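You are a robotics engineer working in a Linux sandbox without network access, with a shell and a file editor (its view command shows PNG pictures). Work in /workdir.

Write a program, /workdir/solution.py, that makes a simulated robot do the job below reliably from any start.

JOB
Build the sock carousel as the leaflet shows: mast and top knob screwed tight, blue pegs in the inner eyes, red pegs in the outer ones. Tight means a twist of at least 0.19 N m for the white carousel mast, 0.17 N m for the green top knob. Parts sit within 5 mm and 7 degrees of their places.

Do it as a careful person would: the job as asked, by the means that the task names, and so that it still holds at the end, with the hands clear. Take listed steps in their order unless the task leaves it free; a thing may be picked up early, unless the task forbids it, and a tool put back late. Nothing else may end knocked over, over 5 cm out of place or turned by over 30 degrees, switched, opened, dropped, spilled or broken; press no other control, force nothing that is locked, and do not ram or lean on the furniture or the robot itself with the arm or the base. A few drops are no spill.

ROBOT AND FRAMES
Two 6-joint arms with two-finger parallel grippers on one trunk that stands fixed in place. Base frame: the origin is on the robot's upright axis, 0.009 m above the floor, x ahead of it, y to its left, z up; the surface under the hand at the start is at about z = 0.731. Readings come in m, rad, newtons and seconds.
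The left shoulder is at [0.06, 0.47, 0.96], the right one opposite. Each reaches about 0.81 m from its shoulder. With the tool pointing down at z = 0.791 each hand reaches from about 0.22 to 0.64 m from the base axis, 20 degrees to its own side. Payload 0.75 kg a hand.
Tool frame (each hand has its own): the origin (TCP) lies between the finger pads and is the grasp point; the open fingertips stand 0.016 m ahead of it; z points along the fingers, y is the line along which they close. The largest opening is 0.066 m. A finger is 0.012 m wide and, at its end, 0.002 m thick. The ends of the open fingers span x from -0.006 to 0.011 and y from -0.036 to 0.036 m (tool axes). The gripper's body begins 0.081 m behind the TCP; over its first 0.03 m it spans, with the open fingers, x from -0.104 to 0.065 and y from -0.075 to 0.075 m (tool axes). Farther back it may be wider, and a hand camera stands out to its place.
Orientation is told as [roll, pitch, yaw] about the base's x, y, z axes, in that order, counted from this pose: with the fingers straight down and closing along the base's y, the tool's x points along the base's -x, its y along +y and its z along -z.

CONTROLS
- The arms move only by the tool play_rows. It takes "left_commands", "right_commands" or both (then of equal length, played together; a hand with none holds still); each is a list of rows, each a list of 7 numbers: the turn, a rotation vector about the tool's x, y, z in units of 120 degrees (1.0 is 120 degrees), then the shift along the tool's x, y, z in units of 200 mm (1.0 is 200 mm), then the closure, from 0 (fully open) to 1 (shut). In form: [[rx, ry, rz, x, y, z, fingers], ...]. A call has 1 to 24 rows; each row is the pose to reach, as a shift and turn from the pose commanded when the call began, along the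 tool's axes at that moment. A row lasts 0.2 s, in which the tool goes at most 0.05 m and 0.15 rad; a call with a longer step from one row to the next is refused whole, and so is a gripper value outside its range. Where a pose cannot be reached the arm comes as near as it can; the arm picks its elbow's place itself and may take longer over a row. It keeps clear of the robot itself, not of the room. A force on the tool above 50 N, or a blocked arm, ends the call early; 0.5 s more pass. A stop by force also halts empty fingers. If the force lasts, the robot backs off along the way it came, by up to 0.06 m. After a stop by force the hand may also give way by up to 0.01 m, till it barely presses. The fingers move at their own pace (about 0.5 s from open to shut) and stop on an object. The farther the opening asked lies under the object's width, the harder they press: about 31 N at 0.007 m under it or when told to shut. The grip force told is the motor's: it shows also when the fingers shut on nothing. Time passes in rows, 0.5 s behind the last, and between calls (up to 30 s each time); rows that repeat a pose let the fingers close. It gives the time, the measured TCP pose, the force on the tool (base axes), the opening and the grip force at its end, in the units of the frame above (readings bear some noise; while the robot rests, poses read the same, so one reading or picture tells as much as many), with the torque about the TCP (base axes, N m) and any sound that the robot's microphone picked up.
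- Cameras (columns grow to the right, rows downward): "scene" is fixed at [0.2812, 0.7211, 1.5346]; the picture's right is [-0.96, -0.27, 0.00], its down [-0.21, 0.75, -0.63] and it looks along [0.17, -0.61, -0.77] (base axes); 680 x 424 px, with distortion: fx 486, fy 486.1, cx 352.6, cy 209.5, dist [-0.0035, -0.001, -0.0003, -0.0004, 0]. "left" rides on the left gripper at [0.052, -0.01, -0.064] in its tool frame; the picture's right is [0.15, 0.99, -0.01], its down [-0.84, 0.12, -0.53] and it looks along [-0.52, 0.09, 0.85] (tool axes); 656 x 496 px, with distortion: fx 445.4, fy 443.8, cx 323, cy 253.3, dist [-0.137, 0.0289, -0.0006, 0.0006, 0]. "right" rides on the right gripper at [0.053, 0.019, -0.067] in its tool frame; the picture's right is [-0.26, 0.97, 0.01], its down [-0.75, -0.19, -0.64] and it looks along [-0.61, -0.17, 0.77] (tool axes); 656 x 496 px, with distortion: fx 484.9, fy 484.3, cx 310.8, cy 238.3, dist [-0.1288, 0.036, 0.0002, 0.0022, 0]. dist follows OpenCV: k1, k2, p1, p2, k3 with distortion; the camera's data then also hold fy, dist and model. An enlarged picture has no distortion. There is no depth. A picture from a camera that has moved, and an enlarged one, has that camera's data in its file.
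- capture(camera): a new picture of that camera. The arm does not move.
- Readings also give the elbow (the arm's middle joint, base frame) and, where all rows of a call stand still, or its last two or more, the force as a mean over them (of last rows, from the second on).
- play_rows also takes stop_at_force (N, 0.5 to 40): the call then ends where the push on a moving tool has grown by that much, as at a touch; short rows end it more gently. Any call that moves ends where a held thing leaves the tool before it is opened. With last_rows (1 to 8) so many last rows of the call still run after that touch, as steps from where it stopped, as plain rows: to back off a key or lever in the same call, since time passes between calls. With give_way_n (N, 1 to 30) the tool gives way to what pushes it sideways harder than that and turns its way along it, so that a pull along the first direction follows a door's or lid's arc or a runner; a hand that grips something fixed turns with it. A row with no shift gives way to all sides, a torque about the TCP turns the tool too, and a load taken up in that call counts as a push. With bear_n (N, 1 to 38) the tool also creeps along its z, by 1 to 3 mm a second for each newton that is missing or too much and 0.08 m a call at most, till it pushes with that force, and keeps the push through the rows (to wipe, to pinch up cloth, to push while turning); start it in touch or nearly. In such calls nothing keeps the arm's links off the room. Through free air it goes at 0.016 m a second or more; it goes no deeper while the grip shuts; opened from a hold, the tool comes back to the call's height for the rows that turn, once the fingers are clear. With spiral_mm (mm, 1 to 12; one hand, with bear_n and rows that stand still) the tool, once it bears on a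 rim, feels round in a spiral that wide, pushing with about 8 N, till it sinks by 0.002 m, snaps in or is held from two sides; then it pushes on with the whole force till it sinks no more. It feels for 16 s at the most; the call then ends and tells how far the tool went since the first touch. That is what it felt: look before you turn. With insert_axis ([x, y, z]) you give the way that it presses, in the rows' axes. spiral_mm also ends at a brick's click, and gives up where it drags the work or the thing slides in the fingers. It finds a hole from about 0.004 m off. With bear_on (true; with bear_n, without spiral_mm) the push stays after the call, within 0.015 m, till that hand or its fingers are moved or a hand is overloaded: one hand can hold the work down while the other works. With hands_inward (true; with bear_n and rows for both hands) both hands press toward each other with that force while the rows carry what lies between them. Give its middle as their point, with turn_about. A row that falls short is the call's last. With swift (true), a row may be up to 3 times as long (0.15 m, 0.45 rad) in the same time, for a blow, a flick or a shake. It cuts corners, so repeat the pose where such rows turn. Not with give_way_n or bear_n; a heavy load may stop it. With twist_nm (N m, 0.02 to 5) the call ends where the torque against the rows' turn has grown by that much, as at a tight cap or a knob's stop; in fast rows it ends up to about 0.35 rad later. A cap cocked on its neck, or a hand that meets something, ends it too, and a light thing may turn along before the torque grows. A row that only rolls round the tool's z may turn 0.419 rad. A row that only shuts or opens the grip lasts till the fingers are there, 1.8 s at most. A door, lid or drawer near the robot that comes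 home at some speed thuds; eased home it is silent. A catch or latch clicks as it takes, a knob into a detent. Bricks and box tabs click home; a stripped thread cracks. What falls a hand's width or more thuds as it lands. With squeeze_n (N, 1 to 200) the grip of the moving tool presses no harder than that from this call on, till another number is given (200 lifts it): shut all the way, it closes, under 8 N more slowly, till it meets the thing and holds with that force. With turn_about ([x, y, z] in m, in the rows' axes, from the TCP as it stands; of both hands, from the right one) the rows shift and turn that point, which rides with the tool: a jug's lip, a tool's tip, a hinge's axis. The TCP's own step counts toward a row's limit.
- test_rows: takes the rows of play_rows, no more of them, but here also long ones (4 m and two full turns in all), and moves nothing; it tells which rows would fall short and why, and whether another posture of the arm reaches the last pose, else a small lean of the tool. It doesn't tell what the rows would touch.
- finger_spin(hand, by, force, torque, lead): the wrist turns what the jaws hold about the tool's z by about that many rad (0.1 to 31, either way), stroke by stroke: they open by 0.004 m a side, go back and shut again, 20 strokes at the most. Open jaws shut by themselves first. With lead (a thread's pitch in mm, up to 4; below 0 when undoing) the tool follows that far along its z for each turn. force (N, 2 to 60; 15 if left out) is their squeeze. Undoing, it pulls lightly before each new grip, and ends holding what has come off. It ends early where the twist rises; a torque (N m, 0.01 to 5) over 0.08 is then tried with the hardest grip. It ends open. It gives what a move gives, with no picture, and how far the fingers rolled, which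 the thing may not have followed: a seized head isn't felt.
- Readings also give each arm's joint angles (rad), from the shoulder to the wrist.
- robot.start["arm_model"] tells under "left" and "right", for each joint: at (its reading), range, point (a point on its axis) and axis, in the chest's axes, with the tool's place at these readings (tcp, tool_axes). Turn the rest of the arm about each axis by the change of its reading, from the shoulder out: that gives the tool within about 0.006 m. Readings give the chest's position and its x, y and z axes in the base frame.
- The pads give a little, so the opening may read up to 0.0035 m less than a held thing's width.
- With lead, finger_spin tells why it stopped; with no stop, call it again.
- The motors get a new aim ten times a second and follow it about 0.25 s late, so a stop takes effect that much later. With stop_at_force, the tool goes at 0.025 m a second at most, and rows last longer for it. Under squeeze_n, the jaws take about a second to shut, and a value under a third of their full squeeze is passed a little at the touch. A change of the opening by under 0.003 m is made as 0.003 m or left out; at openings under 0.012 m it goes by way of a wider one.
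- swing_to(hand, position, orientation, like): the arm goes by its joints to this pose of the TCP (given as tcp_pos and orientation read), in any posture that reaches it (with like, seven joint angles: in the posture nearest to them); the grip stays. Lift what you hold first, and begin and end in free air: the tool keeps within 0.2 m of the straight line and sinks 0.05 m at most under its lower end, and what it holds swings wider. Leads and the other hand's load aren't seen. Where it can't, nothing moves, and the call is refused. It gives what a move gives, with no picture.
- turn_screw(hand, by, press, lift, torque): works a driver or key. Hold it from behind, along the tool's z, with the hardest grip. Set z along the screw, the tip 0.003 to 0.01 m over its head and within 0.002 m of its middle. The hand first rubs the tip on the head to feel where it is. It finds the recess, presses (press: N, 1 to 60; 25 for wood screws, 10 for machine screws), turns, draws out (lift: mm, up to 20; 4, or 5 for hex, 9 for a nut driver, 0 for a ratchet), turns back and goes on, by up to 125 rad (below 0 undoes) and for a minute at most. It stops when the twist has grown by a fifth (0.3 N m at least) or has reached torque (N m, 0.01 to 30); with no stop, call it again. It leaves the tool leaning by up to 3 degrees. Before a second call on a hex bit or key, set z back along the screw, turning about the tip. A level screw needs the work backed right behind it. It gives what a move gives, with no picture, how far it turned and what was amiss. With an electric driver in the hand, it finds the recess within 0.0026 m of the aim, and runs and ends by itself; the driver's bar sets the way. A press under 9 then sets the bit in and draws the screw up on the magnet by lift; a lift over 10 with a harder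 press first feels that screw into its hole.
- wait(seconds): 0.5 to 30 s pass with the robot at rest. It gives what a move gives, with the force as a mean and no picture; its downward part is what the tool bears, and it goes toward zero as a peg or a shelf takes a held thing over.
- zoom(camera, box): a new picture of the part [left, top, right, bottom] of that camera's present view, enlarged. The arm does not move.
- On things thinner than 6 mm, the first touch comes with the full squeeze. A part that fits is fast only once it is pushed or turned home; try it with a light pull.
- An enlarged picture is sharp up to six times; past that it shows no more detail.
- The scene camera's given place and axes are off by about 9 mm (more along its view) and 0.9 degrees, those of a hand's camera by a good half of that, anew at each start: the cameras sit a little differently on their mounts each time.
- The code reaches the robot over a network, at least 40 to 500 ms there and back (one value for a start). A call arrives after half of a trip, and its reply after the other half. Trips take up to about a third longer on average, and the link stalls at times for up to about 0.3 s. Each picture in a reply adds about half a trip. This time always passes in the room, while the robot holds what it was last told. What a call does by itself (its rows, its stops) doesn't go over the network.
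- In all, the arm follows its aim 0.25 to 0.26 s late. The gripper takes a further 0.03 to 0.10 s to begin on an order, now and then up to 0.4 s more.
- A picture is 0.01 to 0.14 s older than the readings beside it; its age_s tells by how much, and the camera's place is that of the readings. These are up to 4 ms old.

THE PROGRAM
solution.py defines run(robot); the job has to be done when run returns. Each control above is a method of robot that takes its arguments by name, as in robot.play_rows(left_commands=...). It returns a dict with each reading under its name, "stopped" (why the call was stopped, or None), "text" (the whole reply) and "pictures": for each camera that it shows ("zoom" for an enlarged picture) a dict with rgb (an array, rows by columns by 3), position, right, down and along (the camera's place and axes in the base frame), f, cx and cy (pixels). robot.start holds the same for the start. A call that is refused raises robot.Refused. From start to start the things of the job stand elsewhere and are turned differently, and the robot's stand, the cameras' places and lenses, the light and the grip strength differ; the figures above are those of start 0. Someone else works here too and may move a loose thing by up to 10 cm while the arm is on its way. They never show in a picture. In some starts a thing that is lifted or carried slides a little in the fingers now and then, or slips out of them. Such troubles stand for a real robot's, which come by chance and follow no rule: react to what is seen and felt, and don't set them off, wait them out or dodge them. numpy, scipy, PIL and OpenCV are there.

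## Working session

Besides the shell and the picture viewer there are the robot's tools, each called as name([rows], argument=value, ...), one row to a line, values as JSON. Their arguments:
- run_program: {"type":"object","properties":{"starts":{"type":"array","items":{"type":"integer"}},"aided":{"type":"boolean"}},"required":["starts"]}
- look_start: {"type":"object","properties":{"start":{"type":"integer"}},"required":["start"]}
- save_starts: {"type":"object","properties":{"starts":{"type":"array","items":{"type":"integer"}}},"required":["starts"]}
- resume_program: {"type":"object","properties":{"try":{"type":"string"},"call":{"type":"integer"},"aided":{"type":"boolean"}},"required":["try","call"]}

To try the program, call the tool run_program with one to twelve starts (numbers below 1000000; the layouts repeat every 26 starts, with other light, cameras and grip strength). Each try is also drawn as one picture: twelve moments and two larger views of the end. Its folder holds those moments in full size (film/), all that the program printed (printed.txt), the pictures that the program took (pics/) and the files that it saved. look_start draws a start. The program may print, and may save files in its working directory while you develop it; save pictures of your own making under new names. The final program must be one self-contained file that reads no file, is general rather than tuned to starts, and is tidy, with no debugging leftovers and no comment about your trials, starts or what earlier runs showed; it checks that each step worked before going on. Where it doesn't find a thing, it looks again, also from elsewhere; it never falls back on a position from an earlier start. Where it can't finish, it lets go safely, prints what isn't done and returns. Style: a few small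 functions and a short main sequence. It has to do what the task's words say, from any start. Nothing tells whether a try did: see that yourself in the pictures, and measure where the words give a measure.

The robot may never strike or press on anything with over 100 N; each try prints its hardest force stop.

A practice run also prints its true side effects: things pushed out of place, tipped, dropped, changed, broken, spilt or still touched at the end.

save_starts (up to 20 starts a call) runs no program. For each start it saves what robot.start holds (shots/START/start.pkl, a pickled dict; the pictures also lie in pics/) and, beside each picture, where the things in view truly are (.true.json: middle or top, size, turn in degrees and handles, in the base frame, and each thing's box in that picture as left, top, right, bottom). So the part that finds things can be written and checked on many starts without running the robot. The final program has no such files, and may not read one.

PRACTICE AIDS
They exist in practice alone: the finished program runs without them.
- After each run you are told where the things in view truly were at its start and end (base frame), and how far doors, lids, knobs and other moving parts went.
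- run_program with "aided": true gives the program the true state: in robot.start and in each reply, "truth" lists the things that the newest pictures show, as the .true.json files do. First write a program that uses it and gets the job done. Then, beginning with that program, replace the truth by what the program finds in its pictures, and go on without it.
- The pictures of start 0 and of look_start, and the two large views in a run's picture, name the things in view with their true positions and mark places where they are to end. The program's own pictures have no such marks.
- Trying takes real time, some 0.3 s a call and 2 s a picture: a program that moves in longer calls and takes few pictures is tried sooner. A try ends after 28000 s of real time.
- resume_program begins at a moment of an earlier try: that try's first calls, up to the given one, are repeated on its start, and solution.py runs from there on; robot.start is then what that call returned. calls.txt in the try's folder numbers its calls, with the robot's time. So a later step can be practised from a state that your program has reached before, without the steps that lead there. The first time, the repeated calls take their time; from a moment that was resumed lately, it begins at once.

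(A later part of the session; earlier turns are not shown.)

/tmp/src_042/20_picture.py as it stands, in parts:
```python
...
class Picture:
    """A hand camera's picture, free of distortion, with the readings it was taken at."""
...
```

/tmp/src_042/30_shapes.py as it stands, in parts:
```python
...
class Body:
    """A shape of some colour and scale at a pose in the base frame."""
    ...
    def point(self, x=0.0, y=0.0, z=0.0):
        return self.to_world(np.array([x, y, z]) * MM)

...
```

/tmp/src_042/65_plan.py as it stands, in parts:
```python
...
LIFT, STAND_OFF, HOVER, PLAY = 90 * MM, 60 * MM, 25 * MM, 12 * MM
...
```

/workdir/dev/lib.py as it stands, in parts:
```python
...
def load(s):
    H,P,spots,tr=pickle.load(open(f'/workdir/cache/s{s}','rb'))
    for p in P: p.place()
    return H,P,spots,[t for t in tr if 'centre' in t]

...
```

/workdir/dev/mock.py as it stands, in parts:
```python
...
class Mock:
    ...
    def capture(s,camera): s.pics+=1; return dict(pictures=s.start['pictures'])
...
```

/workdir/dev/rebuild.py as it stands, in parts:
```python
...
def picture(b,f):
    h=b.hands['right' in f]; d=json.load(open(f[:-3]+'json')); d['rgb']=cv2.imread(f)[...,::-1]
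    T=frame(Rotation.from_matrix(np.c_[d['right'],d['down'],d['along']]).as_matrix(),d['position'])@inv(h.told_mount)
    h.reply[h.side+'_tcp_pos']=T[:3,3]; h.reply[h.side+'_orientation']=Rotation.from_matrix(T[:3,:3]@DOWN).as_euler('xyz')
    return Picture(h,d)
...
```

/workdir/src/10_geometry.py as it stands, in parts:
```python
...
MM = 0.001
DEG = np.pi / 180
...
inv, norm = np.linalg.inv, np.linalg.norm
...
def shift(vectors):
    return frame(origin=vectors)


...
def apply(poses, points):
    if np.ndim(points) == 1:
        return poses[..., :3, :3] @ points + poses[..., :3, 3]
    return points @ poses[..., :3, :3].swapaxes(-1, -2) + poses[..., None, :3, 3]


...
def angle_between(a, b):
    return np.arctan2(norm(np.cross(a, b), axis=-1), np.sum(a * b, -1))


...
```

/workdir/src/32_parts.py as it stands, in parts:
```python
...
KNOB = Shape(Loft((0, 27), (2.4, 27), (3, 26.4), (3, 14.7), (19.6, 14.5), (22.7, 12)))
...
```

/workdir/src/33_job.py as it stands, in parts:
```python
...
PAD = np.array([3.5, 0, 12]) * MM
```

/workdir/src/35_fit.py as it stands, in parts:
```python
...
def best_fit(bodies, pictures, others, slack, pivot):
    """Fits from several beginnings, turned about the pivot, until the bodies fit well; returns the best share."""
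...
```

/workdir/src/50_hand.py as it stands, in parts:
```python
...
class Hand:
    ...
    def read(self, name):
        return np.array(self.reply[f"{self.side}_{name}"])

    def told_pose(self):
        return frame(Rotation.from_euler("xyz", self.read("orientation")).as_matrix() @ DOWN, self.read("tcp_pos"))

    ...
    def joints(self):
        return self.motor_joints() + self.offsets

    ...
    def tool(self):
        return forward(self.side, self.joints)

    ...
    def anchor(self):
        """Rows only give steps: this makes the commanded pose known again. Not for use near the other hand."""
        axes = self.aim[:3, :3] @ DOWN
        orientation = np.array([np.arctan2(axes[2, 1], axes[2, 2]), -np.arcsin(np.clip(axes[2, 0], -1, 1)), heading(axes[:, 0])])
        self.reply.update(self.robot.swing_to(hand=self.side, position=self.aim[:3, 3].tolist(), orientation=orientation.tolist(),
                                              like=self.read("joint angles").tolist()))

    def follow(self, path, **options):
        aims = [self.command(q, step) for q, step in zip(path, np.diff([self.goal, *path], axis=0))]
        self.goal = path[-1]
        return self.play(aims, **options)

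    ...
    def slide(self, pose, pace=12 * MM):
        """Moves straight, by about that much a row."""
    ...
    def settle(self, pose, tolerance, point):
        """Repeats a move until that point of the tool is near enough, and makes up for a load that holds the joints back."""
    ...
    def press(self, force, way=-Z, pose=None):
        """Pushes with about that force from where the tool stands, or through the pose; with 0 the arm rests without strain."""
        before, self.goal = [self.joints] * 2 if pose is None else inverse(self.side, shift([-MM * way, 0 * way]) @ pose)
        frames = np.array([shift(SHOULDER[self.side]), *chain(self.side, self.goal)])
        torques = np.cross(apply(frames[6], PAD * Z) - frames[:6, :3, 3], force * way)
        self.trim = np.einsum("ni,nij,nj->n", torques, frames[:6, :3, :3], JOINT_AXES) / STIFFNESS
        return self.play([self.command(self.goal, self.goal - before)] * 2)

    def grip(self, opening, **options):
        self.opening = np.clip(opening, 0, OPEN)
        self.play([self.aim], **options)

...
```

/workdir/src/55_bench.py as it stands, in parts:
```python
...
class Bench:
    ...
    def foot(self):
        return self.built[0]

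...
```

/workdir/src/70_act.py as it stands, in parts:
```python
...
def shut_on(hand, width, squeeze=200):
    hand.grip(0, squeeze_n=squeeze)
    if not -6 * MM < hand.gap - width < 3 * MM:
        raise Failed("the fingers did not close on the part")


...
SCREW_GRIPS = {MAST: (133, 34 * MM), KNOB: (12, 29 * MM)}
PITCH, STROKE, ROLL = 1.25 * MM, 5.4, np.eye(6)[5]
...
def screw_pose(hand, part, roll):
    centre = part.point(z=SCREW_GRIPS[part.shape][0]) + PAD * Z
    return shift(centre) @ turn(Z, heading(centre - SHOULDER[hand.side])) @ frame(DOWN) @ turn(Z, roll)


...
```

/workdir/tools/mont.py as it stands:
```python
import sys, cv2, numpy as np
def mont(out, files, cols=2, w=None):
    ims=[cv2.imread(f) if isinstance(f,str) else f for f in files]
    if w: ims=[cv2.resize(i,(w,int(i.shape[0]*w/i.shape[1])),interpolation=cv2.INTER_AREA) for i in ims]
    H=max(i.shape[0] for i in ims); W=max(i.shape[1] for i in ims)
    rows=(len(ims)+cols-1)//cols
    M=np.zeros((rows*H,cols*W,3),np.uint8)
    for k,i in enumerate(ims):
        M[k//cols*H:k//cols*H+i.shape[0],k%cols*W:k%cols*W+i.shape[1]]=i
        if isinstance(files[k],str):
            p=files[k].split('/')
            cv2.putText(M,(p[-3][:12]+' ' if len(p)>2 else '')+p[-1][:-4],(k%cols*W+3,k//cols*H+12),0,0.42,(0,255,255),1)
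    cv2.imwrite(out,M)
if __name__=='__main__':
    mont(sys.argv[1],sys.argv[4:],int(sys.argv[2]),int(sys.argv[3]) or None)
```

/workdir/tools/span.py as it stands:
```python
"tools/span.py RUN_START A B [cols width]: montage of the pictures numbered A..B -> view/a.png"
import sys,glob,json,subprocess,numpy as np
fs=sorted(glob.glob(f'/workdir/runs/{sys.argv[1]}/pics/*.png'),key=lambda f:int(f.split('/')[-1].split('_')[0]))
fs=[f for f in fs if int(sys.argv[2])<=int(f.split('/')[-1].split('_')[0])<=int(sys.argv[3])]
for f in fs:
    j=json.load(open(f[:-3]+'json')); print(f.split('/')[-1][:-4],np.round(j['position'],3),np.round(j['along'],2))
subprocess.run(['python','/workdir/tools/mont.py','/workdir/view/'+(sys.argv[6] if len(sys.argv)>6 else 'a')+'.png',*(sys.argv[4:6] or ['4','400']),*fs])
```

View /workdir/view/a.png

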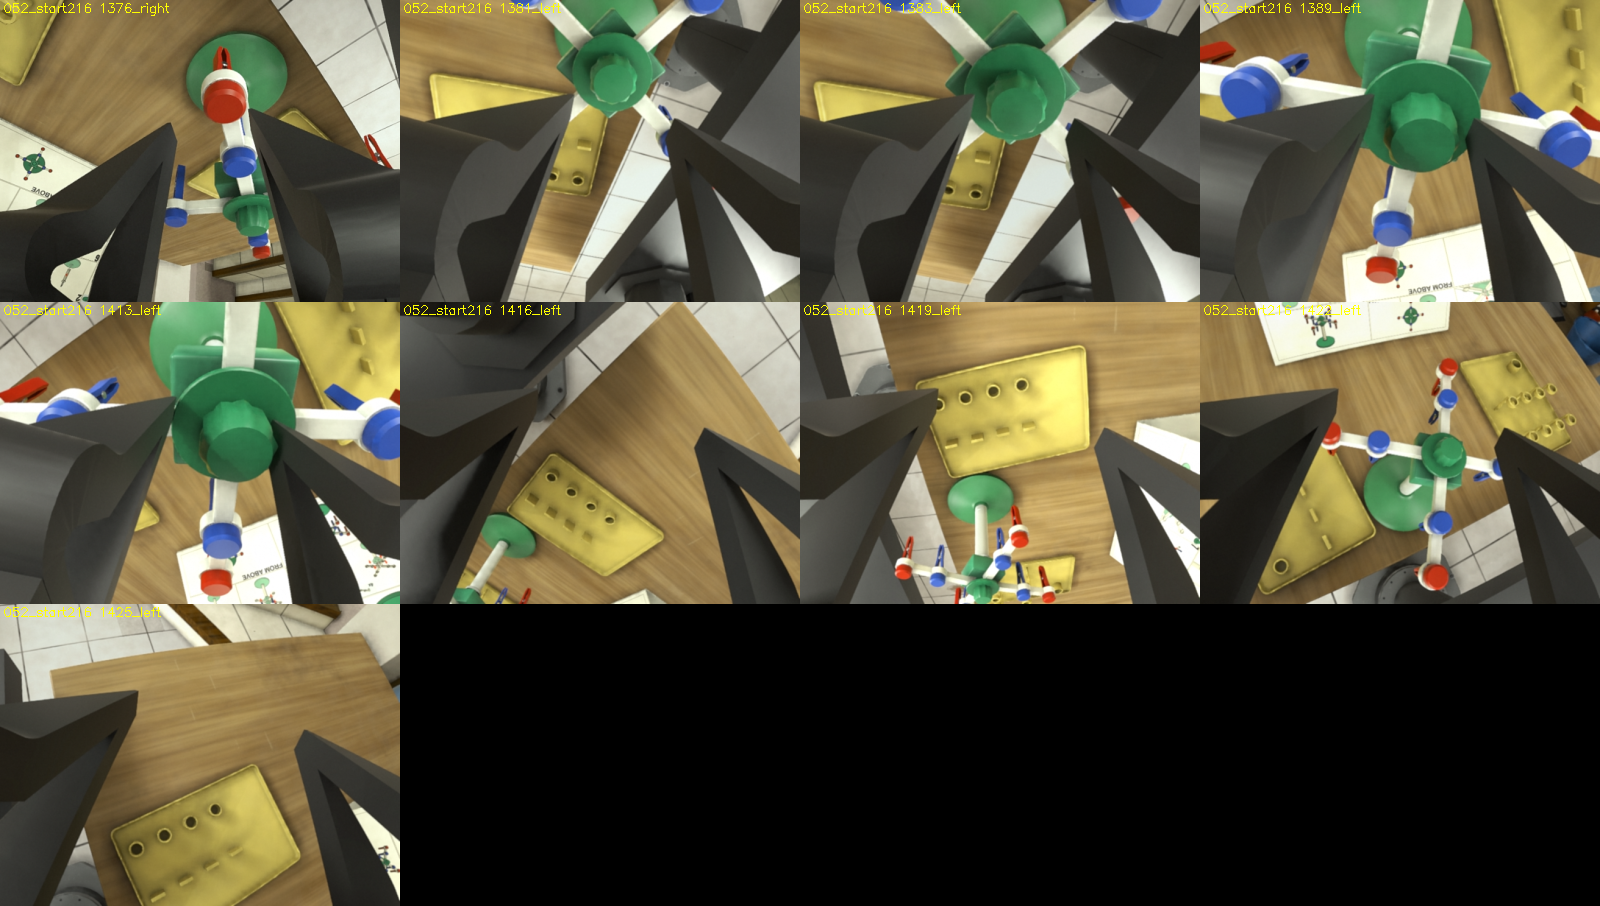

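View /workdir/view/b.png

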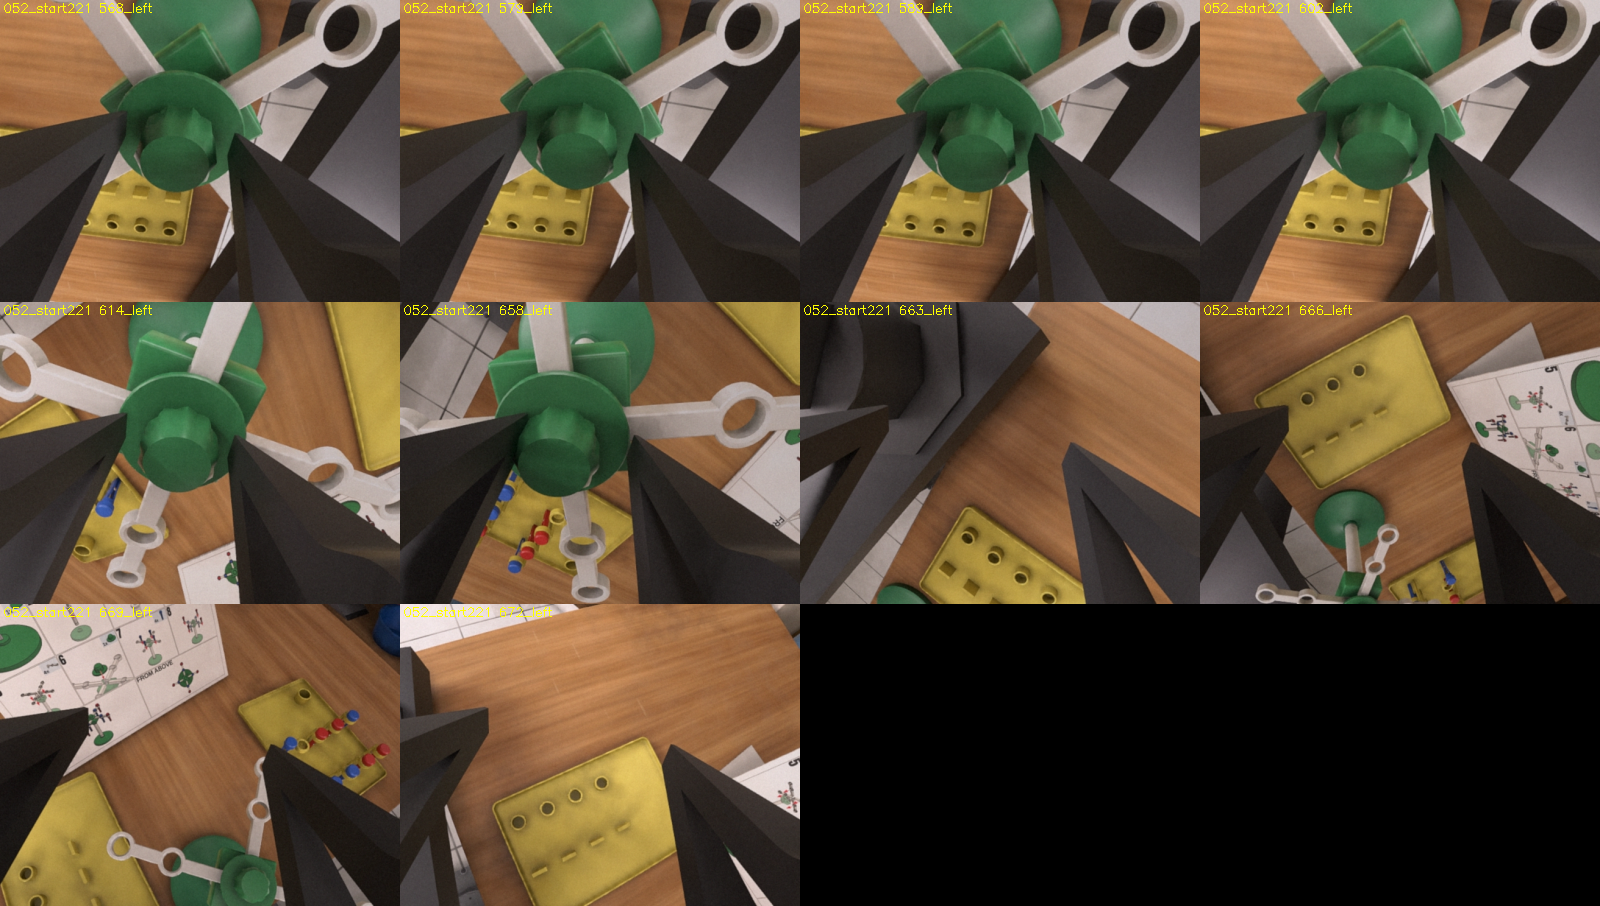

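```bash
cd /workdir; cat dev/rebuild.py; cat tools/dev.sh; sed -n 1,200p dev/lib.py | cut -c1-220; sed -n 606,662p runs/052_start221/calls.txt | tr '\n' ';'; python - <<'E'
from PIL import Image
ims=[]
for f,box in (('052_start221/pics/614_left',(150,100,430,340)),('052_start221/pics/658_left',(110,100,390,340)),('052_start221/pics/2254_left',(110,100,390,340)),('052_start216/pics/1413_left',(260,90,540,330))):
    ims.append(Image.open(f'/workdir/runs/{f}.png').convert('RGB').crop(box).resize((700,600),Image.LANCZOS).point(lambda v:255*(v/255)**.6))
W=Image.new('RGB',(1400,1200))
for k,i in enumerate(ims): W.paste(i,(700*(k%2),600*(k//2)))
W.save('/workdir/view/a.png')
E
```

```text
"python dev/rebuild.py RUN STARTS: caches (k = known things, p = bench+pictures) from the survey pictures of an untraced run"
import sys,json; sys.path[:0]=['/workdir/dev']
import warnings; warnings.simplefilter("ignore")
import lib; from lib import *
Bench.__getstate__=lambda s:{k:v for k,v in s.__dict__.items() if k!='errors'}
class R:
    class Refused(Exception): pass
def picture(b,f):
    h=b.hands['right' in f]; d=json.load(open(f[:-3]+'json')); d['rgb']=cv2.imread(f)[...,::-1]
    T=frame(Rotation.from_matrix(np.c_[d['right'],d['down'],d['along']]).as_matrix(),d['position'])@inv(h.told_mount)
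    h.reply[h.side+'_tcp_pos']=T[:3,3]; h.reply[h.side+'_orientation']=Rotation.from_matrix(T[:3,:3]@DOWN).as_euler('xyz')
    return Picture(h,d)
if __name__=='__main__':
  for n in sys.argv[2:]:
    R.start=pickle.load(open(f'/workdir/shots/{n}/start.pkl','rb')); b=Bench(R); t0=time.time()
    fs=sorted(glob.glob(f'/workdir/runs/{sys.argv[1]}_start{n}/pics/*.png'),key=lambda f:int(f.split('/')[-1].split('_')[0]))[3:27]
    P=[picture(b,f) for f in fs]; lib.survey=lambda b:P; get_bearings(b)
    pickle.dump((b.fixtures[1:]+b.trays+b.built+b.loose,b.trays,b.table),open(f'/workdir/cache/k{n}','wb')); pickle.dump((b,P),open(f'/workdir/cache/p{n}','wb'))
    print(n,'%.0fs scale %.3f'%(time.time()-t0,b.foot.scale),len(b.loose),' '.join('%s(%.0f %.0f %.0f)/%.0f/%.2f'%(sname(x),*(1000*(x.core-b.height*Z)),angle_between(x.axis,Z)/DEG,x.share) for x in b.loose if x.shape not in (PEG,ARM) or not x.upright or x.share<.5),flush=True)
# tools/dev.sh "args of tracer.run"
cat > /workdir/solution.py <<EOF
import sys; sys.path[:0]=['/workdir/dev','/workdir/tools']
def run(robot):
    import tracer; tracer.run(robot,$1)
EOF
import glob,pickle,os,sys,time
for f in sorted(glob.glob('/workdir/src/*.py')): exec(compile(open(f).read(),f,'exec'))
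np.set_printoptions(precision=2,suppress=True,linewidth=200)
Hand.__getstate__=lambda s:{k:({a:b for a,b in v.items() if a!='pictures'} if k=='reply' else v) for k,v in s.__dict__.items() if k!='robot'}
def draw(p,bodies,k=1):
    im=cv2.resize(p.rgb[...,::-1],None,fx=k,fy=k,interpolation=cv2.INTER_CUBIC)
    for b in list(bodies):
        ch,bo=outline(b,p,list(bodies)+p.covers)
        for u,f in zip(p.project(b.to_world(b.shape.edges[ch,0])),bo): cv2.circle(im,tuple(np.round(((u+.5)*k-.5)*16).astype(int).tolist()),14,(255,0,255) if f else (255,255,0),-1,cv2.LINE_AA,4)
    return im
def start_key(robot): return '%08x'%(int(robot.start['pictures']['left']['f']*1000+robot.start['pictures']['right']['cx']*7919e1)%2**32)
def dev_hands(robot):
    "calibrated, parked hands + truth list (cached per start)"
    H=[Hand(robot,s) for s in('left','right')]; fn='/workdir/cache/%s.pkl'%start_key(robot)
    for h in H: h.travel(h.goal-.25*np.eye(6)[1]); h.travel(PARKED*MIRROR[h.side]); h.anchor()
    if not os.path.exists(fn):
        pics=[]; tr=list(robot.start.get('truth',[]))
        for h in H:
            for q in SURVEY:
                h.travel(q*MIRROR[h.side]); r=robot.capture(camera=h.side); pics.append(Picture(h,r['pictures'][h.side]))
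                for t in r.get('truth',[]):
                    if 'centre' in t and not any(o['name']==t['name'] and norm(np.subtract(o['centre'],t['centre']))<.02 for o in tr if 'centre' in o): tr.append(t)
            h.travel(PARKED*MIRROR[h.side])
        spots=calibrate(H,pics); pickle.dump((H,pics,spots,tr),open(fn,'wb'))
    H0,pics,spots,tr=pickle.load(open(fn,'rb'))
    for h,g in zip(H,H0): h.offsets,h.mount=g.offsets,g.mount; h.travel(PARKED*MIRROR[h.side]); h.anchor()
    for p in pics: p.hand=H[p.hand.side=='right']; p.place()
    return H,pics,spots,[t for t in tr if 'centre' in t]
KINDS={'weighted carousel foot':(FOOT,'green',23),'green square hub':(HUB,'green',14),'black thrust collar':(COLLAR,'black',4.5),'green top knob':(KNOB,'green',11.4),'red swivel peg':(PEG,'red',35.7),'blue swivel peg':(P
def true_scale(tr): return [t for t in tr if 'foot' in t['name']][0]['size'][0]/.15
def true_body(t,scale):
    S,c,z=KINDS[t['name']]; b=Body(S,c,frame(rot(t['yaw']*DEG*Z)),scale); b.pose=shift(t['centre']-b.point((S.low+S.high)[0]/2/MM,0,z))@b.pose; return b
def checkpoint(robot,name,state):
    r=robot.wait(seconds=.5); pickle.dump(state,open('/workdir/ckpt/%s.pkl'%ck_key(r),'wb')); print('CKPT',name,'t',r['t'])
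def ck_key(r): return '%.1f_%d'%(r['t'],round(1000*np.sum(np.abs(r['left_joint angles'])+np.abs(r['right_joint angles']))))
def restore(robot):
    fs=glob.glob('/workdir/ckpt/%.1f_*.pkl'%robot.start['t']); k=int(ck_key(robot.start).split('_')[1])
    return pickle.load(open(min(fs,key=lambda f:abs(int(f[:-4].split('_')[-1])-k)),'rb'))
def _shape_reduce(s):
    n=[k for k in('FOOT','MAST','COLLAR','HUB','ARM','KNOB','PEG','PEG_TRAY','ARM_TRAY','LEAFLET','TRUNK') if globals()[k] is s]
    return (_shape,(n[0],)) if n else (Shape,s.lofts)
def _shape(n): return globals()[n]
Shape.__reduce__=_shape_reduce
def say(h,tag=''):
    t=h.reply['text']; extra=[l for l in t.split('\n') if not l.startswith(('left','right','chest','t:'))]
    print(tag,'t',h.reply['t'],'p',h.tool[:3,3]*1000,'F',h.read('force'),'T',h.read('ft_torque'),'gap %.1f'%(h.gap*1000),h.read('grip_force'),h.reply['stopped'],' '.join(extra)[:400])
def tell(robot,h,*names):
    for t in robot.capture(camera=h.side)['truth']:
        if any(n in t['name'] for n in names): print('   truth',t['name'][-6:],t['centre'],t['yaw'],t['tilt'])
def snap(name,ps,bodies=()):
    sys.path.insert(0,'/workdir/tools'); from mont import mont
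    mont(name+'.png',[draw(p,bodies) for p in ps],min(len(ps),3),420)

def load(s):
    H,P,spots,tr=pickle.load(open(f'/workdir/cache/s{s}','rb'))
    for p in P: p.place()
    return H,P,spots,[t for t in tr if 'centre' in t]

def closest(P,c): return sorted((p for p in P if p.shows(c)),key=lambda p:norm(p.camera[:3,3]-c))[:8]
def why(b,h,poses,gap,ign=()):
    "what limits a series of poses"
    q=inverse(h.side,poses); c,r=hand_balls(h,q,gap,False); o='jr %s'%joint_room(q)
    for x in b.bodies(h.load,*ign):
        d=x.distance(c.reshape(-1,3)).reshape(c.shape[:-1])-r
        if d.min()<.002: o+=' %s:%.1f@%s'%(sname(x),d.min()*1000,tuple(map(int,np.unravel_index(d.argmin(),d.shape))))
    return o+' floor %.1f'%((c[...,2]-r-b.height).min()*1000)
def sname(x): return ([k for k in('FOOT','MAST','COLLAR','HUB','ARM','KNOB','PEG','PEG_TRAY','ARM_TRAY','LEAFLET','TRUNK') if globals()[k] is x.shape]+['?'])[0]
606 1314.9 s play_rows;607 1316.1 s swing_to;608 1316.6 s capture;609 1321.9 s play_rows;610 1323.1 s swing_to;611 1323.6 s capture;612 1328.9 s play_rows;613 1330.1 s swing_to;614 1330.6 s capture;615 1334.3 s play_rows;616 1335.6 s swing_to;617 1336.0 s capture;618 1341.3 s play_rows;619 1342.5 s swing_to;620 1343.0 s capture;621 1345.9 s play_rows;622 1347.1 s swing_to;623 1347.6 s capture;624 1351.5 s play_rows;625 1352.7 s swing_to;626 1353.2 s capture;627 1357.3 s play_rows;628 1358.6 s swing_to;629 1359.0 s capture;630 1362.6 s play_rows;631 1363.8 s swing_to;632 1364.3 s capture;633 1370.3 s play_rows;634 1371.5 s swing_to;635 1372.0 s capture;636 1375.5 s play_rows;637 1376.7 s swing_to;638 1377.2 s capture;639 1383.3 s play_rows;640 1385.0 s play_rows;641 1386.2 s swing_to;642 1390.4 s play_rows;643 1391.7 s swing_to;644 1392.2 s capture;645 1395.5 s play_rows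;646 1396.8 s swing_to;647 1397.3 s capture;648 1403.6 s play_rows;649 1404.8 s play_rows;650 1406.0 s swing_to;651 1406.5 s capture;652 1412.4 s play_rows;653 1413.6 s swing_to;654 1414.1 s capture;655 1417.7 s play_rows;656 1418.9 s swing_to;657 1419.4 s capture;658 1424.7 s play_rows;659 1426.0 s swing_to;660 1426.5 s capture;661 1430.0 s play_rows;662 1431.3 s swing_to;
```

View /workdir/view/a.png

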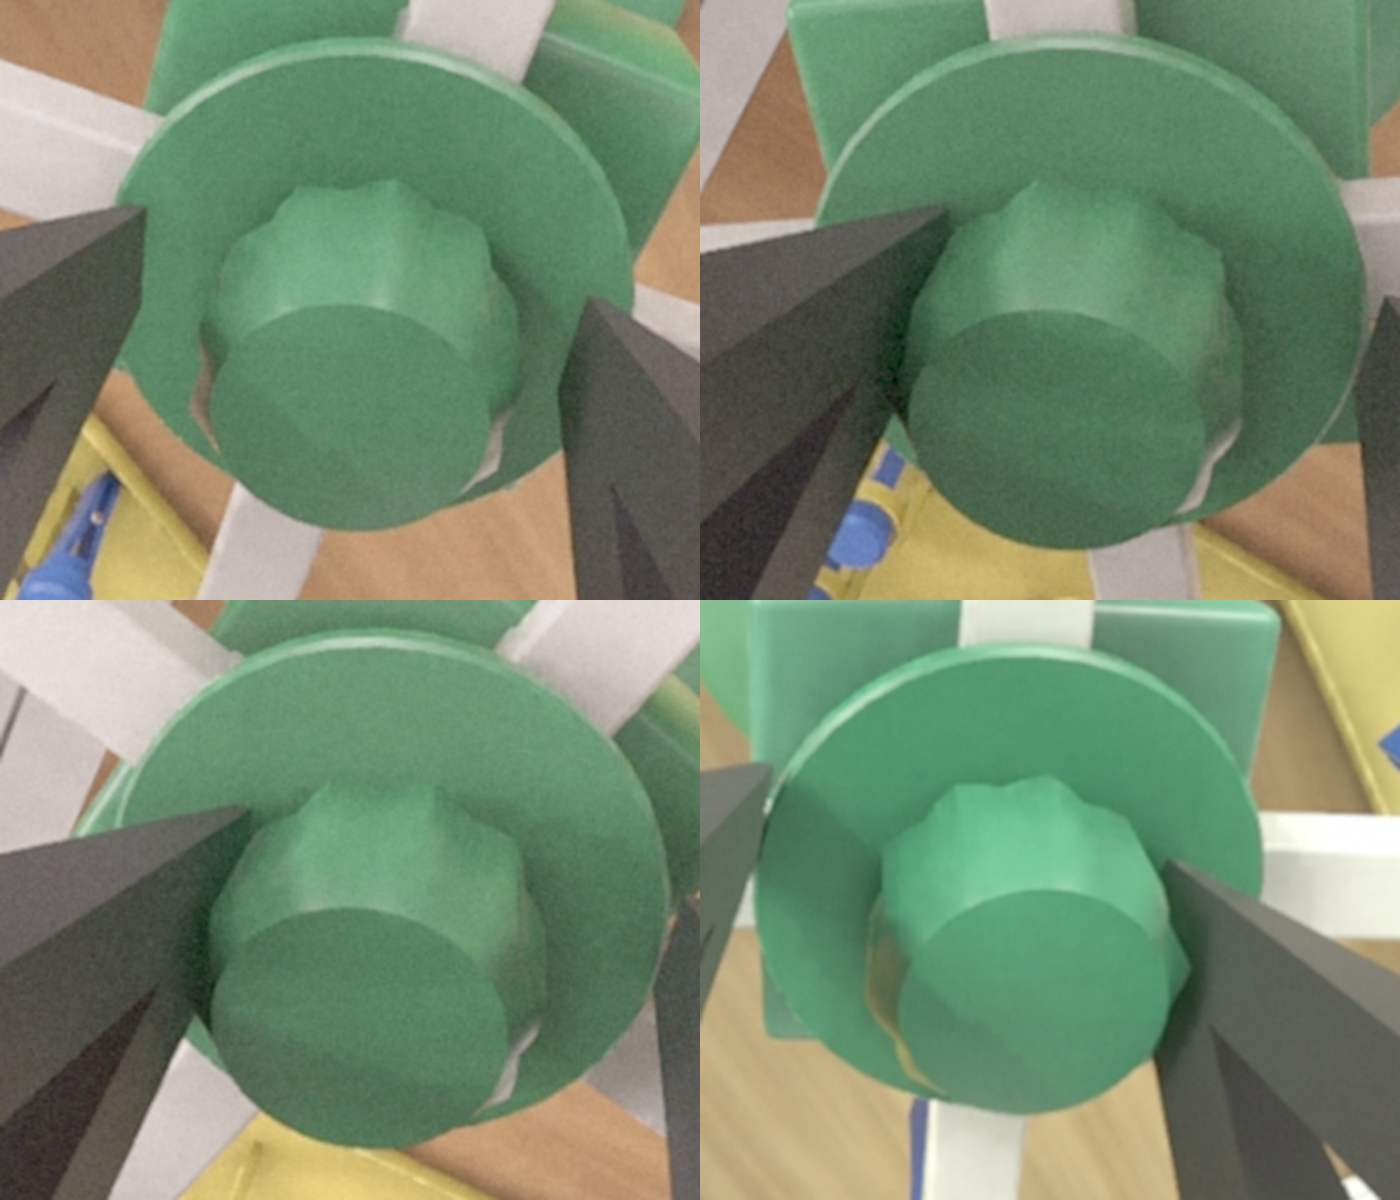

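save_starts(starts=[216,217,221])

```text
shots/216: start.pkl, pics/000_scene.true.json, pics/000_right.true.json, pics/000_left.true.json
shots/217: start.pkl, pics/000_scene.true.json, pics/000_right.true.json, pics/000_left.true.json
shots/221: start.pkl, pics/000_scene.true.json, pics/000_right.true.json, pics/000_left.true.json
```

```bash
cd /workdir; cat dev/tracer.py | cut -c1-260; cat > tools/callof.py <<'E'
"tools/callof.py RUN_START PICS: call numbers of these pictures"
import sys,glob
d=f'/workdir/runs/{sys.argv[1]}'
ns=sorted(int(f.split('/')[-1].split('_')[0]) for f in glob.glob(d+'/pics/*.png'))[3:]
cs=[l.strip() for l in open(d+'/calls.txt') if 'capture' in l]
print(len(ns),len(cs))
for n in sys.argv[2:]: print(n,cs[ns.index(int(n))])
E
python tools/callof.py 052_start221 602 614 658 2203 2254; python tools/callof.py 052_start216 1389 1413; python tools/span.py 052_start217 1090 1292 6 270 >/dev/null
```

```text
"development wrapper: logs to log.txt, overlays to fits/, checkpoints to ck/ ; resume via RESUME file lookup by time"
import os,sys,time,pickle,glob,traceback
SRC=os.environ.get('SRC')
import lib; from lib import *
F=open('log.txt','w'); os.makedirs('fits',exist_ok=True); os.makedirs('ck',exist_ok=True)
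class S: n=0; t=0; truth=[]; bench=None; depth=0; t0=time.time()
def log(*a): print('%4d %6.1f'%(S.n,S.t),' '*S.depth+' '.join(map(str,a)),file=F,flush=True)
class Proxy:
    def __init__(s,r): s._r=r; s.start=r.start; s.Refused=r.Refused
    def __getattr__(s,k):
        def f(**kw):
            S.n+=1
            if time.time()-S.t0>6500: raise Stop
            try: r=getattr(s._r,k)(**kw)
            except s.Refused as e: log('REFUSED',k,str(e)[:300]); raise
            S.t=r.get('t',S.t)
            if k=='capture': S.truth=[t for t in r.get('truth',[]) if 'centre' in t]; TR[S.n]=S.truth
            else:
                ex=' '.join(l for l in r['text'].split('\n') if not l.startswith(('left','right','chest','t:','stops so far')))
                if r['stopped'] or 'heard' in ex or ex.strip(): log('NOTE',k,ex[:200] or r['stopped'])
            return r
        return f
def mm(v): return '('+' '.join('%.1f'%x for x in np.ravel(v)*1000)+')'
def dg(v): return '<'+' '.join('%.1f'%x for x in np.ravel(v)/DEG)+'>'
def wrapf(name,pre=None,post=None):
    f=getattr(lib,name)
    def g(*a,**k):
        x=pre(*a,**k) if pre else ''
        if x is not None: log(name,x)
        S.depth+=1
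        try: r=f(*a,**k)
        except Failed as e:
            if not hasattr(e,'seen'): e.seen=1; log('FAILED in',name,e)
            raise
        finally: S.depth-=1
        if post: log(name,'->',post(r,*a,**k))
        return r
    setattr(lib,name,g)
def terr(b):
    o=[true_body(t,b.scale) for t in S.truth if t['name'] in KINDS and KINDS[t['name']][:2]==(b.shape,b.colour)]
    if not o: return 'no truth' if S.truth else ''
    z=[v[2] for v in KINDS.values() if v[0] is b.shape][0]; x=(b.shape.low+b.shape.high)[0]/2/MM
    return 'err'+mm(min((b.point(x,0,z)-t.point(x,0,z) for t in o),key=norm))
_fit=lib.fit
def fit2(bodies,pics,others=(),*a,_f=None,**k):
    p0=bodies[0].pose.copy(); c0=bodies[0].core; m=(_f or _fit)(bodies,pics,others,*a,**k); b=bodies[0]
    if len(pics)<=3 and sname(b)!='?' and S.t>120:
        log('fit',sname(b)+('x%d'%len(bodies) if len(bodies)>1 else '')+('/%dp'%len(pics) if len(pics)>1 else ''),'%.2f'%getattr(m,'share',m),mm(b.core-c0),dg(rotvec(b.pose@inv(p0))),terr(b))
        for i,p in enumerate(pics):
            if not hasattr(p,'marks'): p.marks={}; p.fn='fits/%04d_%d.jpg'%(S.n,i)
            p.marks[b.shape,len(bodies)>1]=np.vstack([p.project(x.to_world(x.shape.edges[outline(x,p,[*bodies,*others,*p.covers])[0][::2],0])) for x in bodies])
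            im=p.rgb[...,::-1].copy()
            for (_,many),us in p.marks.items():
                for u in us: cv2.circle(im,tuple(np.round(u*16).astype(int).tolist()),12,(255,255,0) if many else (255,0,255),-1,cv2.LINE_AA,4)
            cv2.imwrite(p.fn,im)
    return m
lib.fit=fit2
_best=lib.best_fit
def best2(*a):
    lib.fit=_fit
    try: return fit2(*a,_f=_best)
    finally: lib.fit=fit2
lib.best_fit=best2
def mv(m):
    if m.cost==np.inf: return 'none'
    return '%s cost %.1f at %s tilt %.0f q%s'%(m.hand.side,m.cost,mm(m.pose[:3,3]),angle_between(m.pose[:3,2],-Z)/DEG,inverse(m.hand.side,m.pose))
def hs(h): return 'F%s T%s gap %.1f'%(h.read('force'),h.read('ft_torque'),h.gap*1000)
def stock(b): return 'foot %s scale %.3f '%(mm(b.foot.point()),b.foot.scale)+' '.join('%s%s/%.0f/%.2f'%(sname(x),mm(x.core),angle_between(x.axis,Z)/DEG,x.share) for x in b.loose)
wrapf('approach',lambda b,m:(sname(m.body) if m.body else '')+' '+mv(m),lambda r,b,m:hs(m.hand))
wrapf('shut_on',lambda *a:None,lambda r,h,w,*a:'w %.1f '%(w*1000)+hs(h))
wrapf('line_up',lambda b,m,st,n:mv(m)+' nudge'+mm(n),lambda r,b,m,st,n:'off'+mm((m.hand.tool@m.hand.hold-r@m.hand.hold)[:3,3]))
wrapf('lower',lambda *a:None,lambda r,h,g:'left %.1f off%s %s '%(r*1000,mm((h.tool@h.hold-g@h.hold)[:3,3]),dg(rotvec(h.tool@inv(g))))+hs(h))
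wrapf('has_entered',lambda *a:None,lambda r,*a:str(r))
wrapf('run_down',lambda *a:None,lambda r,h:'%s roll %.2f '%(r,h.joints[5])+hs(h))
wrapf('pull_tight',lambda *a:None,lambda r,h:'%s roll %.2f '%(r,h.joints[5])+hs(h))
wrapf('best_stand',lambda *a:None,lambda r,b:'%s -> %s gain %.2f'%(mm(b.foot.point()),mm(r[0]),r[1]))
wrapf('inspect',lambda b,p:sname(p)+mm(p.core),lambda r,b,p:mm(p.core)+str(p.axis)+terr(p))
for n in('get_bearings','take_stock'): wrapf(n,None,lambda r,b,*a:stock(b))
for n in('put_down','free_hands','spin_carousel','screw_home','press_home','put_on','hand_over','look_into','drag_foot','watch_load'):
    if hasattr(lib,n): wrapf(n)
def push2(h,seat,pose,most,_f=lib.push_in):
    o=[]; p=h.press
    def g(f,*a): r=p(f,*a); o.append('%d/%.0f:%.1f'%(f,h.read('force')[2],1000*(h.tool-pose)[2,3])); return r
    h.press=g
    try: _f(h,seat,pose,most)
    finally: del h.press
    log('push',*o,mm(seat.base.pose[:3,:3].T@(h.tool-pose)[:3,3]),dg(seat.base.pose[:3,:3].T@rotvec(h.tool@inv(pose))))
lib.push_in=push2
wrapf('is_in_seat',lambda *a:None,lambda r,b,st,s,p,P:'%s rel%s tilt %.1f'%(r,mm(apply(inv(s.base.place(s.pose)),p.core)-p.shape.core*p.scale),angle_between(s.base.place(s.pose)[:3,2],p.axis)/DEG))
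_settle=Hand.settle
def settle2(h,pose,tolerance=MM,point=0*Z):
    e=[]; f=h.follow; err=lambda:apply(h.tool,point)-apply(pose,point); e.append(err())
    def g(*a,**k): r=f(*a,**k); e.append(err()); SET.append((h.side,a[0][-1],h.trim.copy(),h.joints,inverse(h.side,h.aim)+h.offsets)); return r
    SET.append((h.side,None,None,h.joints,inverse(h.side,h.aim)+h.offsets))
    h.follow=g
    try: ok=_settle(h,pose,tolerance,point)
    finally: del h.follow
    if len(e)>4: log('settle %.1f'%(tolerance*1000),' '.join('%.1f'%(norm(x)*1000) for x in e),mm(e[-1]))
    return ok
SET=[]; Hand.settle=settle2
Bench.__getstate__=lambda s:{k:v for k,v in s.__dict__.items() if k!='errors'}
def ck(b,*a,**k):
    pickle.dump(b,open('ck/%.1f.pkl'%S.t,'wb')); return 'CKPT '+(a[-1].name if a and isinstance(a[-1],Step) else '')+' real %.0f'%(time.time()-S.t0)
wrapf('advance',ck)
_survey=lib.survey
def survey2(b):
    P=_survey(b)
    if b.built: pickle.dump((b,P),open('survey%04d.pkl'%S.n,'wb'))
    return P
lib.survey=survey2
def keep(name):
    f=getattr(lib,name)
    def g(*a):
        poses=[(x,x.pose) for x in a[0].bodies()]
        try: return f(*a)
        except Failed:
            pickle.dump((name,a,poses,S.truth),open('fail%04d.pkl'%S.n,'wb')); raise
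    setattr(lib,name,g)
for n in('locate','locate_carousel'): keep(n)
TR={}
def verdict():
    pickle.dump(TR,open('truths.pkl','wb'))
    log('TILTS',*['%s %.0f'%(t['name'][:1]+t['name'].split()[-1],t['tilt']) for t in S.truth if t['name'] in KINDS and t['centre'][2]>.85])
class Stop(Exception): pass
def run(robot,resume=None,upto=None,stop=99):
    _f=lib.free_hands; S.fails=0
    def fh(*a,**k):
        S.fails+=1
        if S.fails>=stop: raise Stop
        return _f(*a,**k)
    lib.free_hands=fh
    R=Proxy(robot); S.t=robot.start['t']
    if upto:
        _d=lib.is_done; lib.is_done=lambda b,st:_d(b,st) or [s.name for s in STEPS].index(st.name)>=upto
    try:
        if S.t>0:
            b=pickle.load(open(min(glob.glob('/workdir/%s/ck/*'%resume),key=lambda f:abs(float(f.split('/')[-1][:-4])-S.t)),'rb')); b.errors=(Failed,robot.Refused)
            rep=dict(robot.start) if 'left_orientation' in robot.start else b.hands[0].reply
            for h in b.hands: h.robot=R; h.reply=rep
            Bench.__init__=lambda s,r:s.__dict__.update(b.__dict__)
            b.__dict__.setdefault('peg_force',18); b.__dict__.setdefault('patience',14); [h.__dict__.setdefault('stopped',None) for h in b.hands]
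            lib.get_bearings=lambda b:None; lib.raise_hands=lambda b:None
        lib.run(R)
    except Stop: pass
    except Exception: log(traceback.format_exc()); print(traceback.format_exc()[-600:])
    verdict()
    import resource; log('END real %.0f cpu %.0f rss %d'%(time.time()-S.t0,time.process_time(),resource.getrusage(0).ru_maxrss/1024))
561 561
602 546 1202.5 s capture
614 558 1228.2 s capture
658 601 1296.7 s capture
2203 2123 4278.5 s capture
2254 2173 4361.3 s capture
442 442
1389 1318 2525.3 s capture
1413 1342 2558.9 s capture
```

View /workdir/view/a.png

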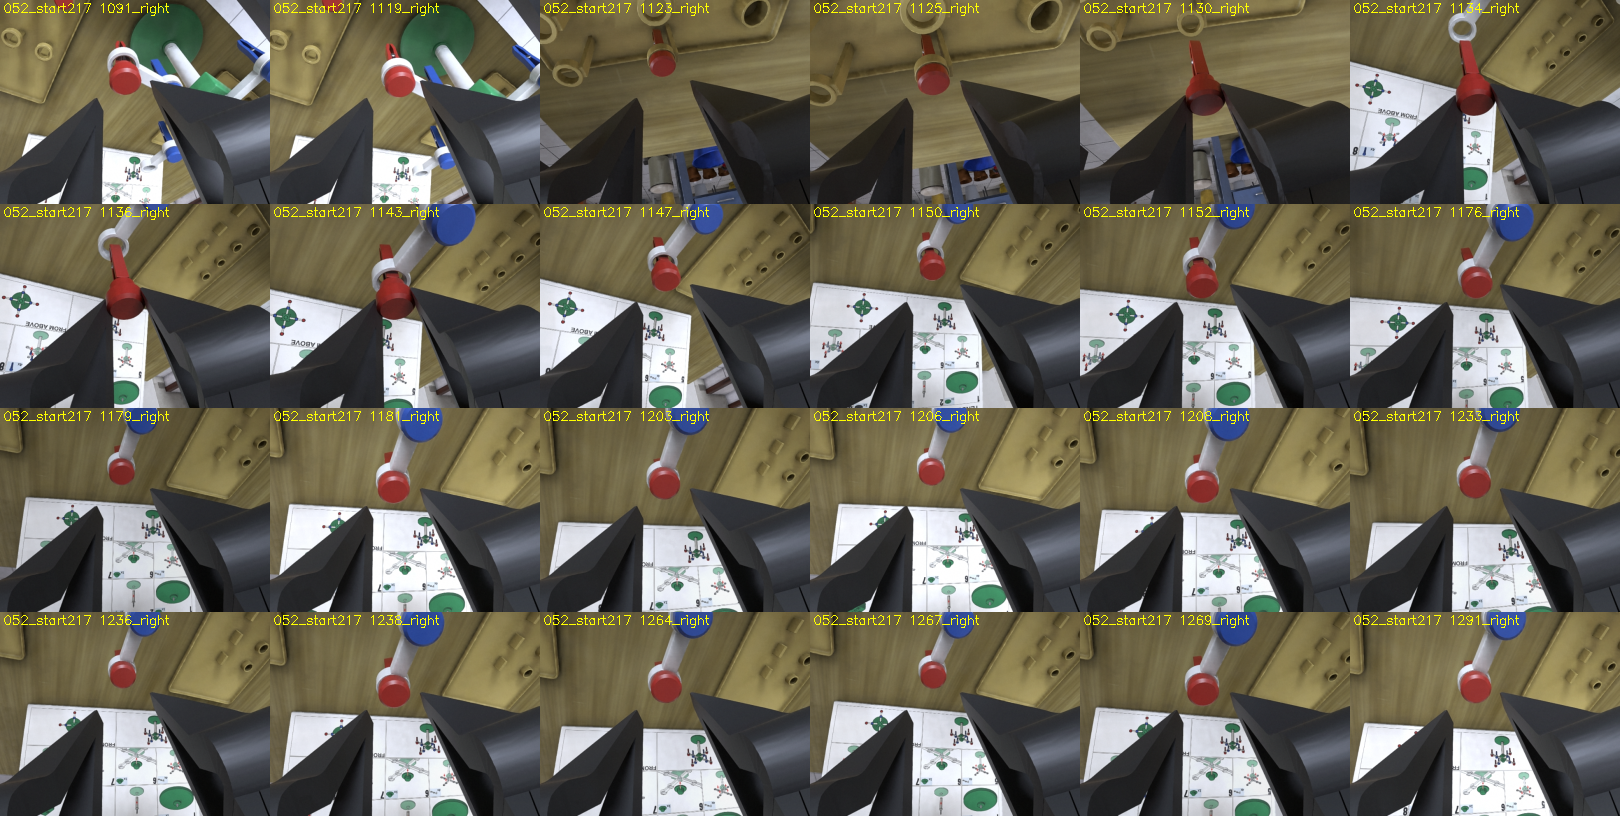

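```bash
cd /workdir; (OMP_NUM_THREADS=1 python dev/rebuild.py 052 217 216 > /tmp/r1.txt 2>&1 &); OMP_NUM_THREADS=1 python dev/rebuild.py 052 221; cat > dev/knobx.py <<'E'
"knob twist experiment, resumed with the left hand open round the knob"
import sys; sys.path[:0]=['/workdir/dev']
import lib; from lib import *
def setup(robot,n,side=0):
    b,P=pickle.load(open(f'/workdir/cache/p{n}','rb')); b.errors=(Failed,robot.Refused); rep=dict(robot.start)
    for h in b.hands: h.robot=robot; h.reply=rep; h.aim=h.told_pose(); h.goal=h.joints; h.opening=h.gap
    h=b.hands[side]; h.anchor(); s=b.foot.scale; b.loose=[]
    k=Body(KNOB,'green',shift(apply(h.tool,PAD*Z)-12*MM*s*Z),s)
    return b,h,k
def look(robot,h,k,tag):
    r=robot.capture(camera=h.side); p=Picture(h,r['pictures'][h.side])
    sh=best_fit([k],[p],[],(.01,.01,0,.004,.004,.003,0),k.point())
    tr=' '.join('%s(%.0f %.0f %.0f)y%.0f t%.0f'%(t['name'].split()[-1],*np.array(t['centre'])*1000,t['yaw'],t['tilt']) for t in r.get('truth',[]) if 'centre' in t and t['name'].split()[-1] in('knob','foot','mast'))
    print(tag,'share %.2f tip in knob'%sh,(apply(h.tool,16*MM*Z)-k.point())*1000,tr,flush=True)
def seat(robot,b,h,k,z):
    SCREW_GRIPS[KNOB]=(z,29*MM); w=29*MM*k.scale
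    h.press(0); h.grip(w+PLAY); h.slide(screw_pose(h,k,-.5)); look(robot,h,k,' before'); h.settle(screw_pose(h,k,-.5),.8*MM,PAD*Z); h.press(0); shut_on(h,w)
def twist(h,force,most_sink,full=.5,n=59):
    z0=h.tool[2,3]; r0=h.joints[5]; h.press(force); o=['P:%.1f'%((h.tool[2,3]-z0)*1000)]
    for i,q in enumerate(h.goal+np.outer(np.arange(1,n+1)*.015,ROLL)):
        h.follow([q]*3); T=h.read('ft_torque')[2]; o.append('%.0f/%.1f'%(T*100,(z0-h.tool[2,3])*1000))
        if T>full or z0-h.tool[2,3]>most_sink: break
    print('  press',force,'grip %.1f gap %.1f Fz %.0f rolled %.0f:'%(h.read('grip_force'),h.gap*1000,h.read('force')[2],(h.joints[5]-r0)/DEG),*o,flush=True)
def release(robot,h,k):
    h.press(0); h.grip(h.gap+PLAY); g=shift(22*MM*Z)@h.tool; h.slide(g); lag=(g-h.tool)[2,3]
    print('  lag %.1f F'%(lag*1000),h.read('force'),'gap %.1f'%(h.gap*1000)); look(robot,h,k,'  after'); return lag>5*MM
E
cat > solution.py <<'E'
import sys; sys.path[:0]=['/workdir/dev']
def run(robot):
    import knobx as K; from lib import MM
    b,h,k=K.setup(robot,221); K.look(robot,h,k,'start')
    for z,f,m in ((17,24,7),(17,16,7),(17,10,7),(17,4,7),(12,24,20),(12,24,20)):
        print('z',z); K.seat(robot,b,h,k,z); K.twist(h,f,m*MM,n=45)
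        if K.release(robot,h,k): print('STUCK'); break
E
python - <<'E'
import sys; sys.path[:0]=['/workdir/dev']
import rebuild; from rebuild import *
b,P=pickle.load(open('/workdir/cache/p221','rb')); s=b.foot.scale
for n in (589,602,614,658,2203,2254):
    h=b.hands[0]; h.reply['left_finger_gap']=29*MM*s+PLAY; p=picture(b,f'/workdir/runs/052_start221/pics/{n}_left.png')
    k=Body(KNOB,'green',shift(apply(p.tool,PAD*Z)-10*MM*s*Z),s); sh=best_fit([k],[p],[],(.05,.05,0,.004,.004,.003,0),k.point())
    print(n,'%.2f'%sh,apply(inv(k.pose),apply(p.tool,16*MM*Z))*1000,angle_between(k.axis,-p.tool[:3,2])/DEG)
E
```

```text
221 70s scale 0.931 16 MAST(488 -317 14)/88/0.88 COLLAR(512 266 5)/1/0.90 HUB(570 -133 15)/0/0.92 KNOB(486 353 10)/1/0.98
589 0.91 [-0.21  0.24  5.69] 0.9587585304020559
602 0.88 [0.07 0.96 6.35] 0.6988469169226271
614 0.92 [-1.3  -0.51  8.35] 0.38081111262346573
658 0.96 [4.47 4.02 3.86] 1.648013054145711
2203 0.94 [-0.51  0.86  7.15] 0.8253655654135342
2254 0.90 [4.64 3.47 3.95] 1.6283311121793025
```

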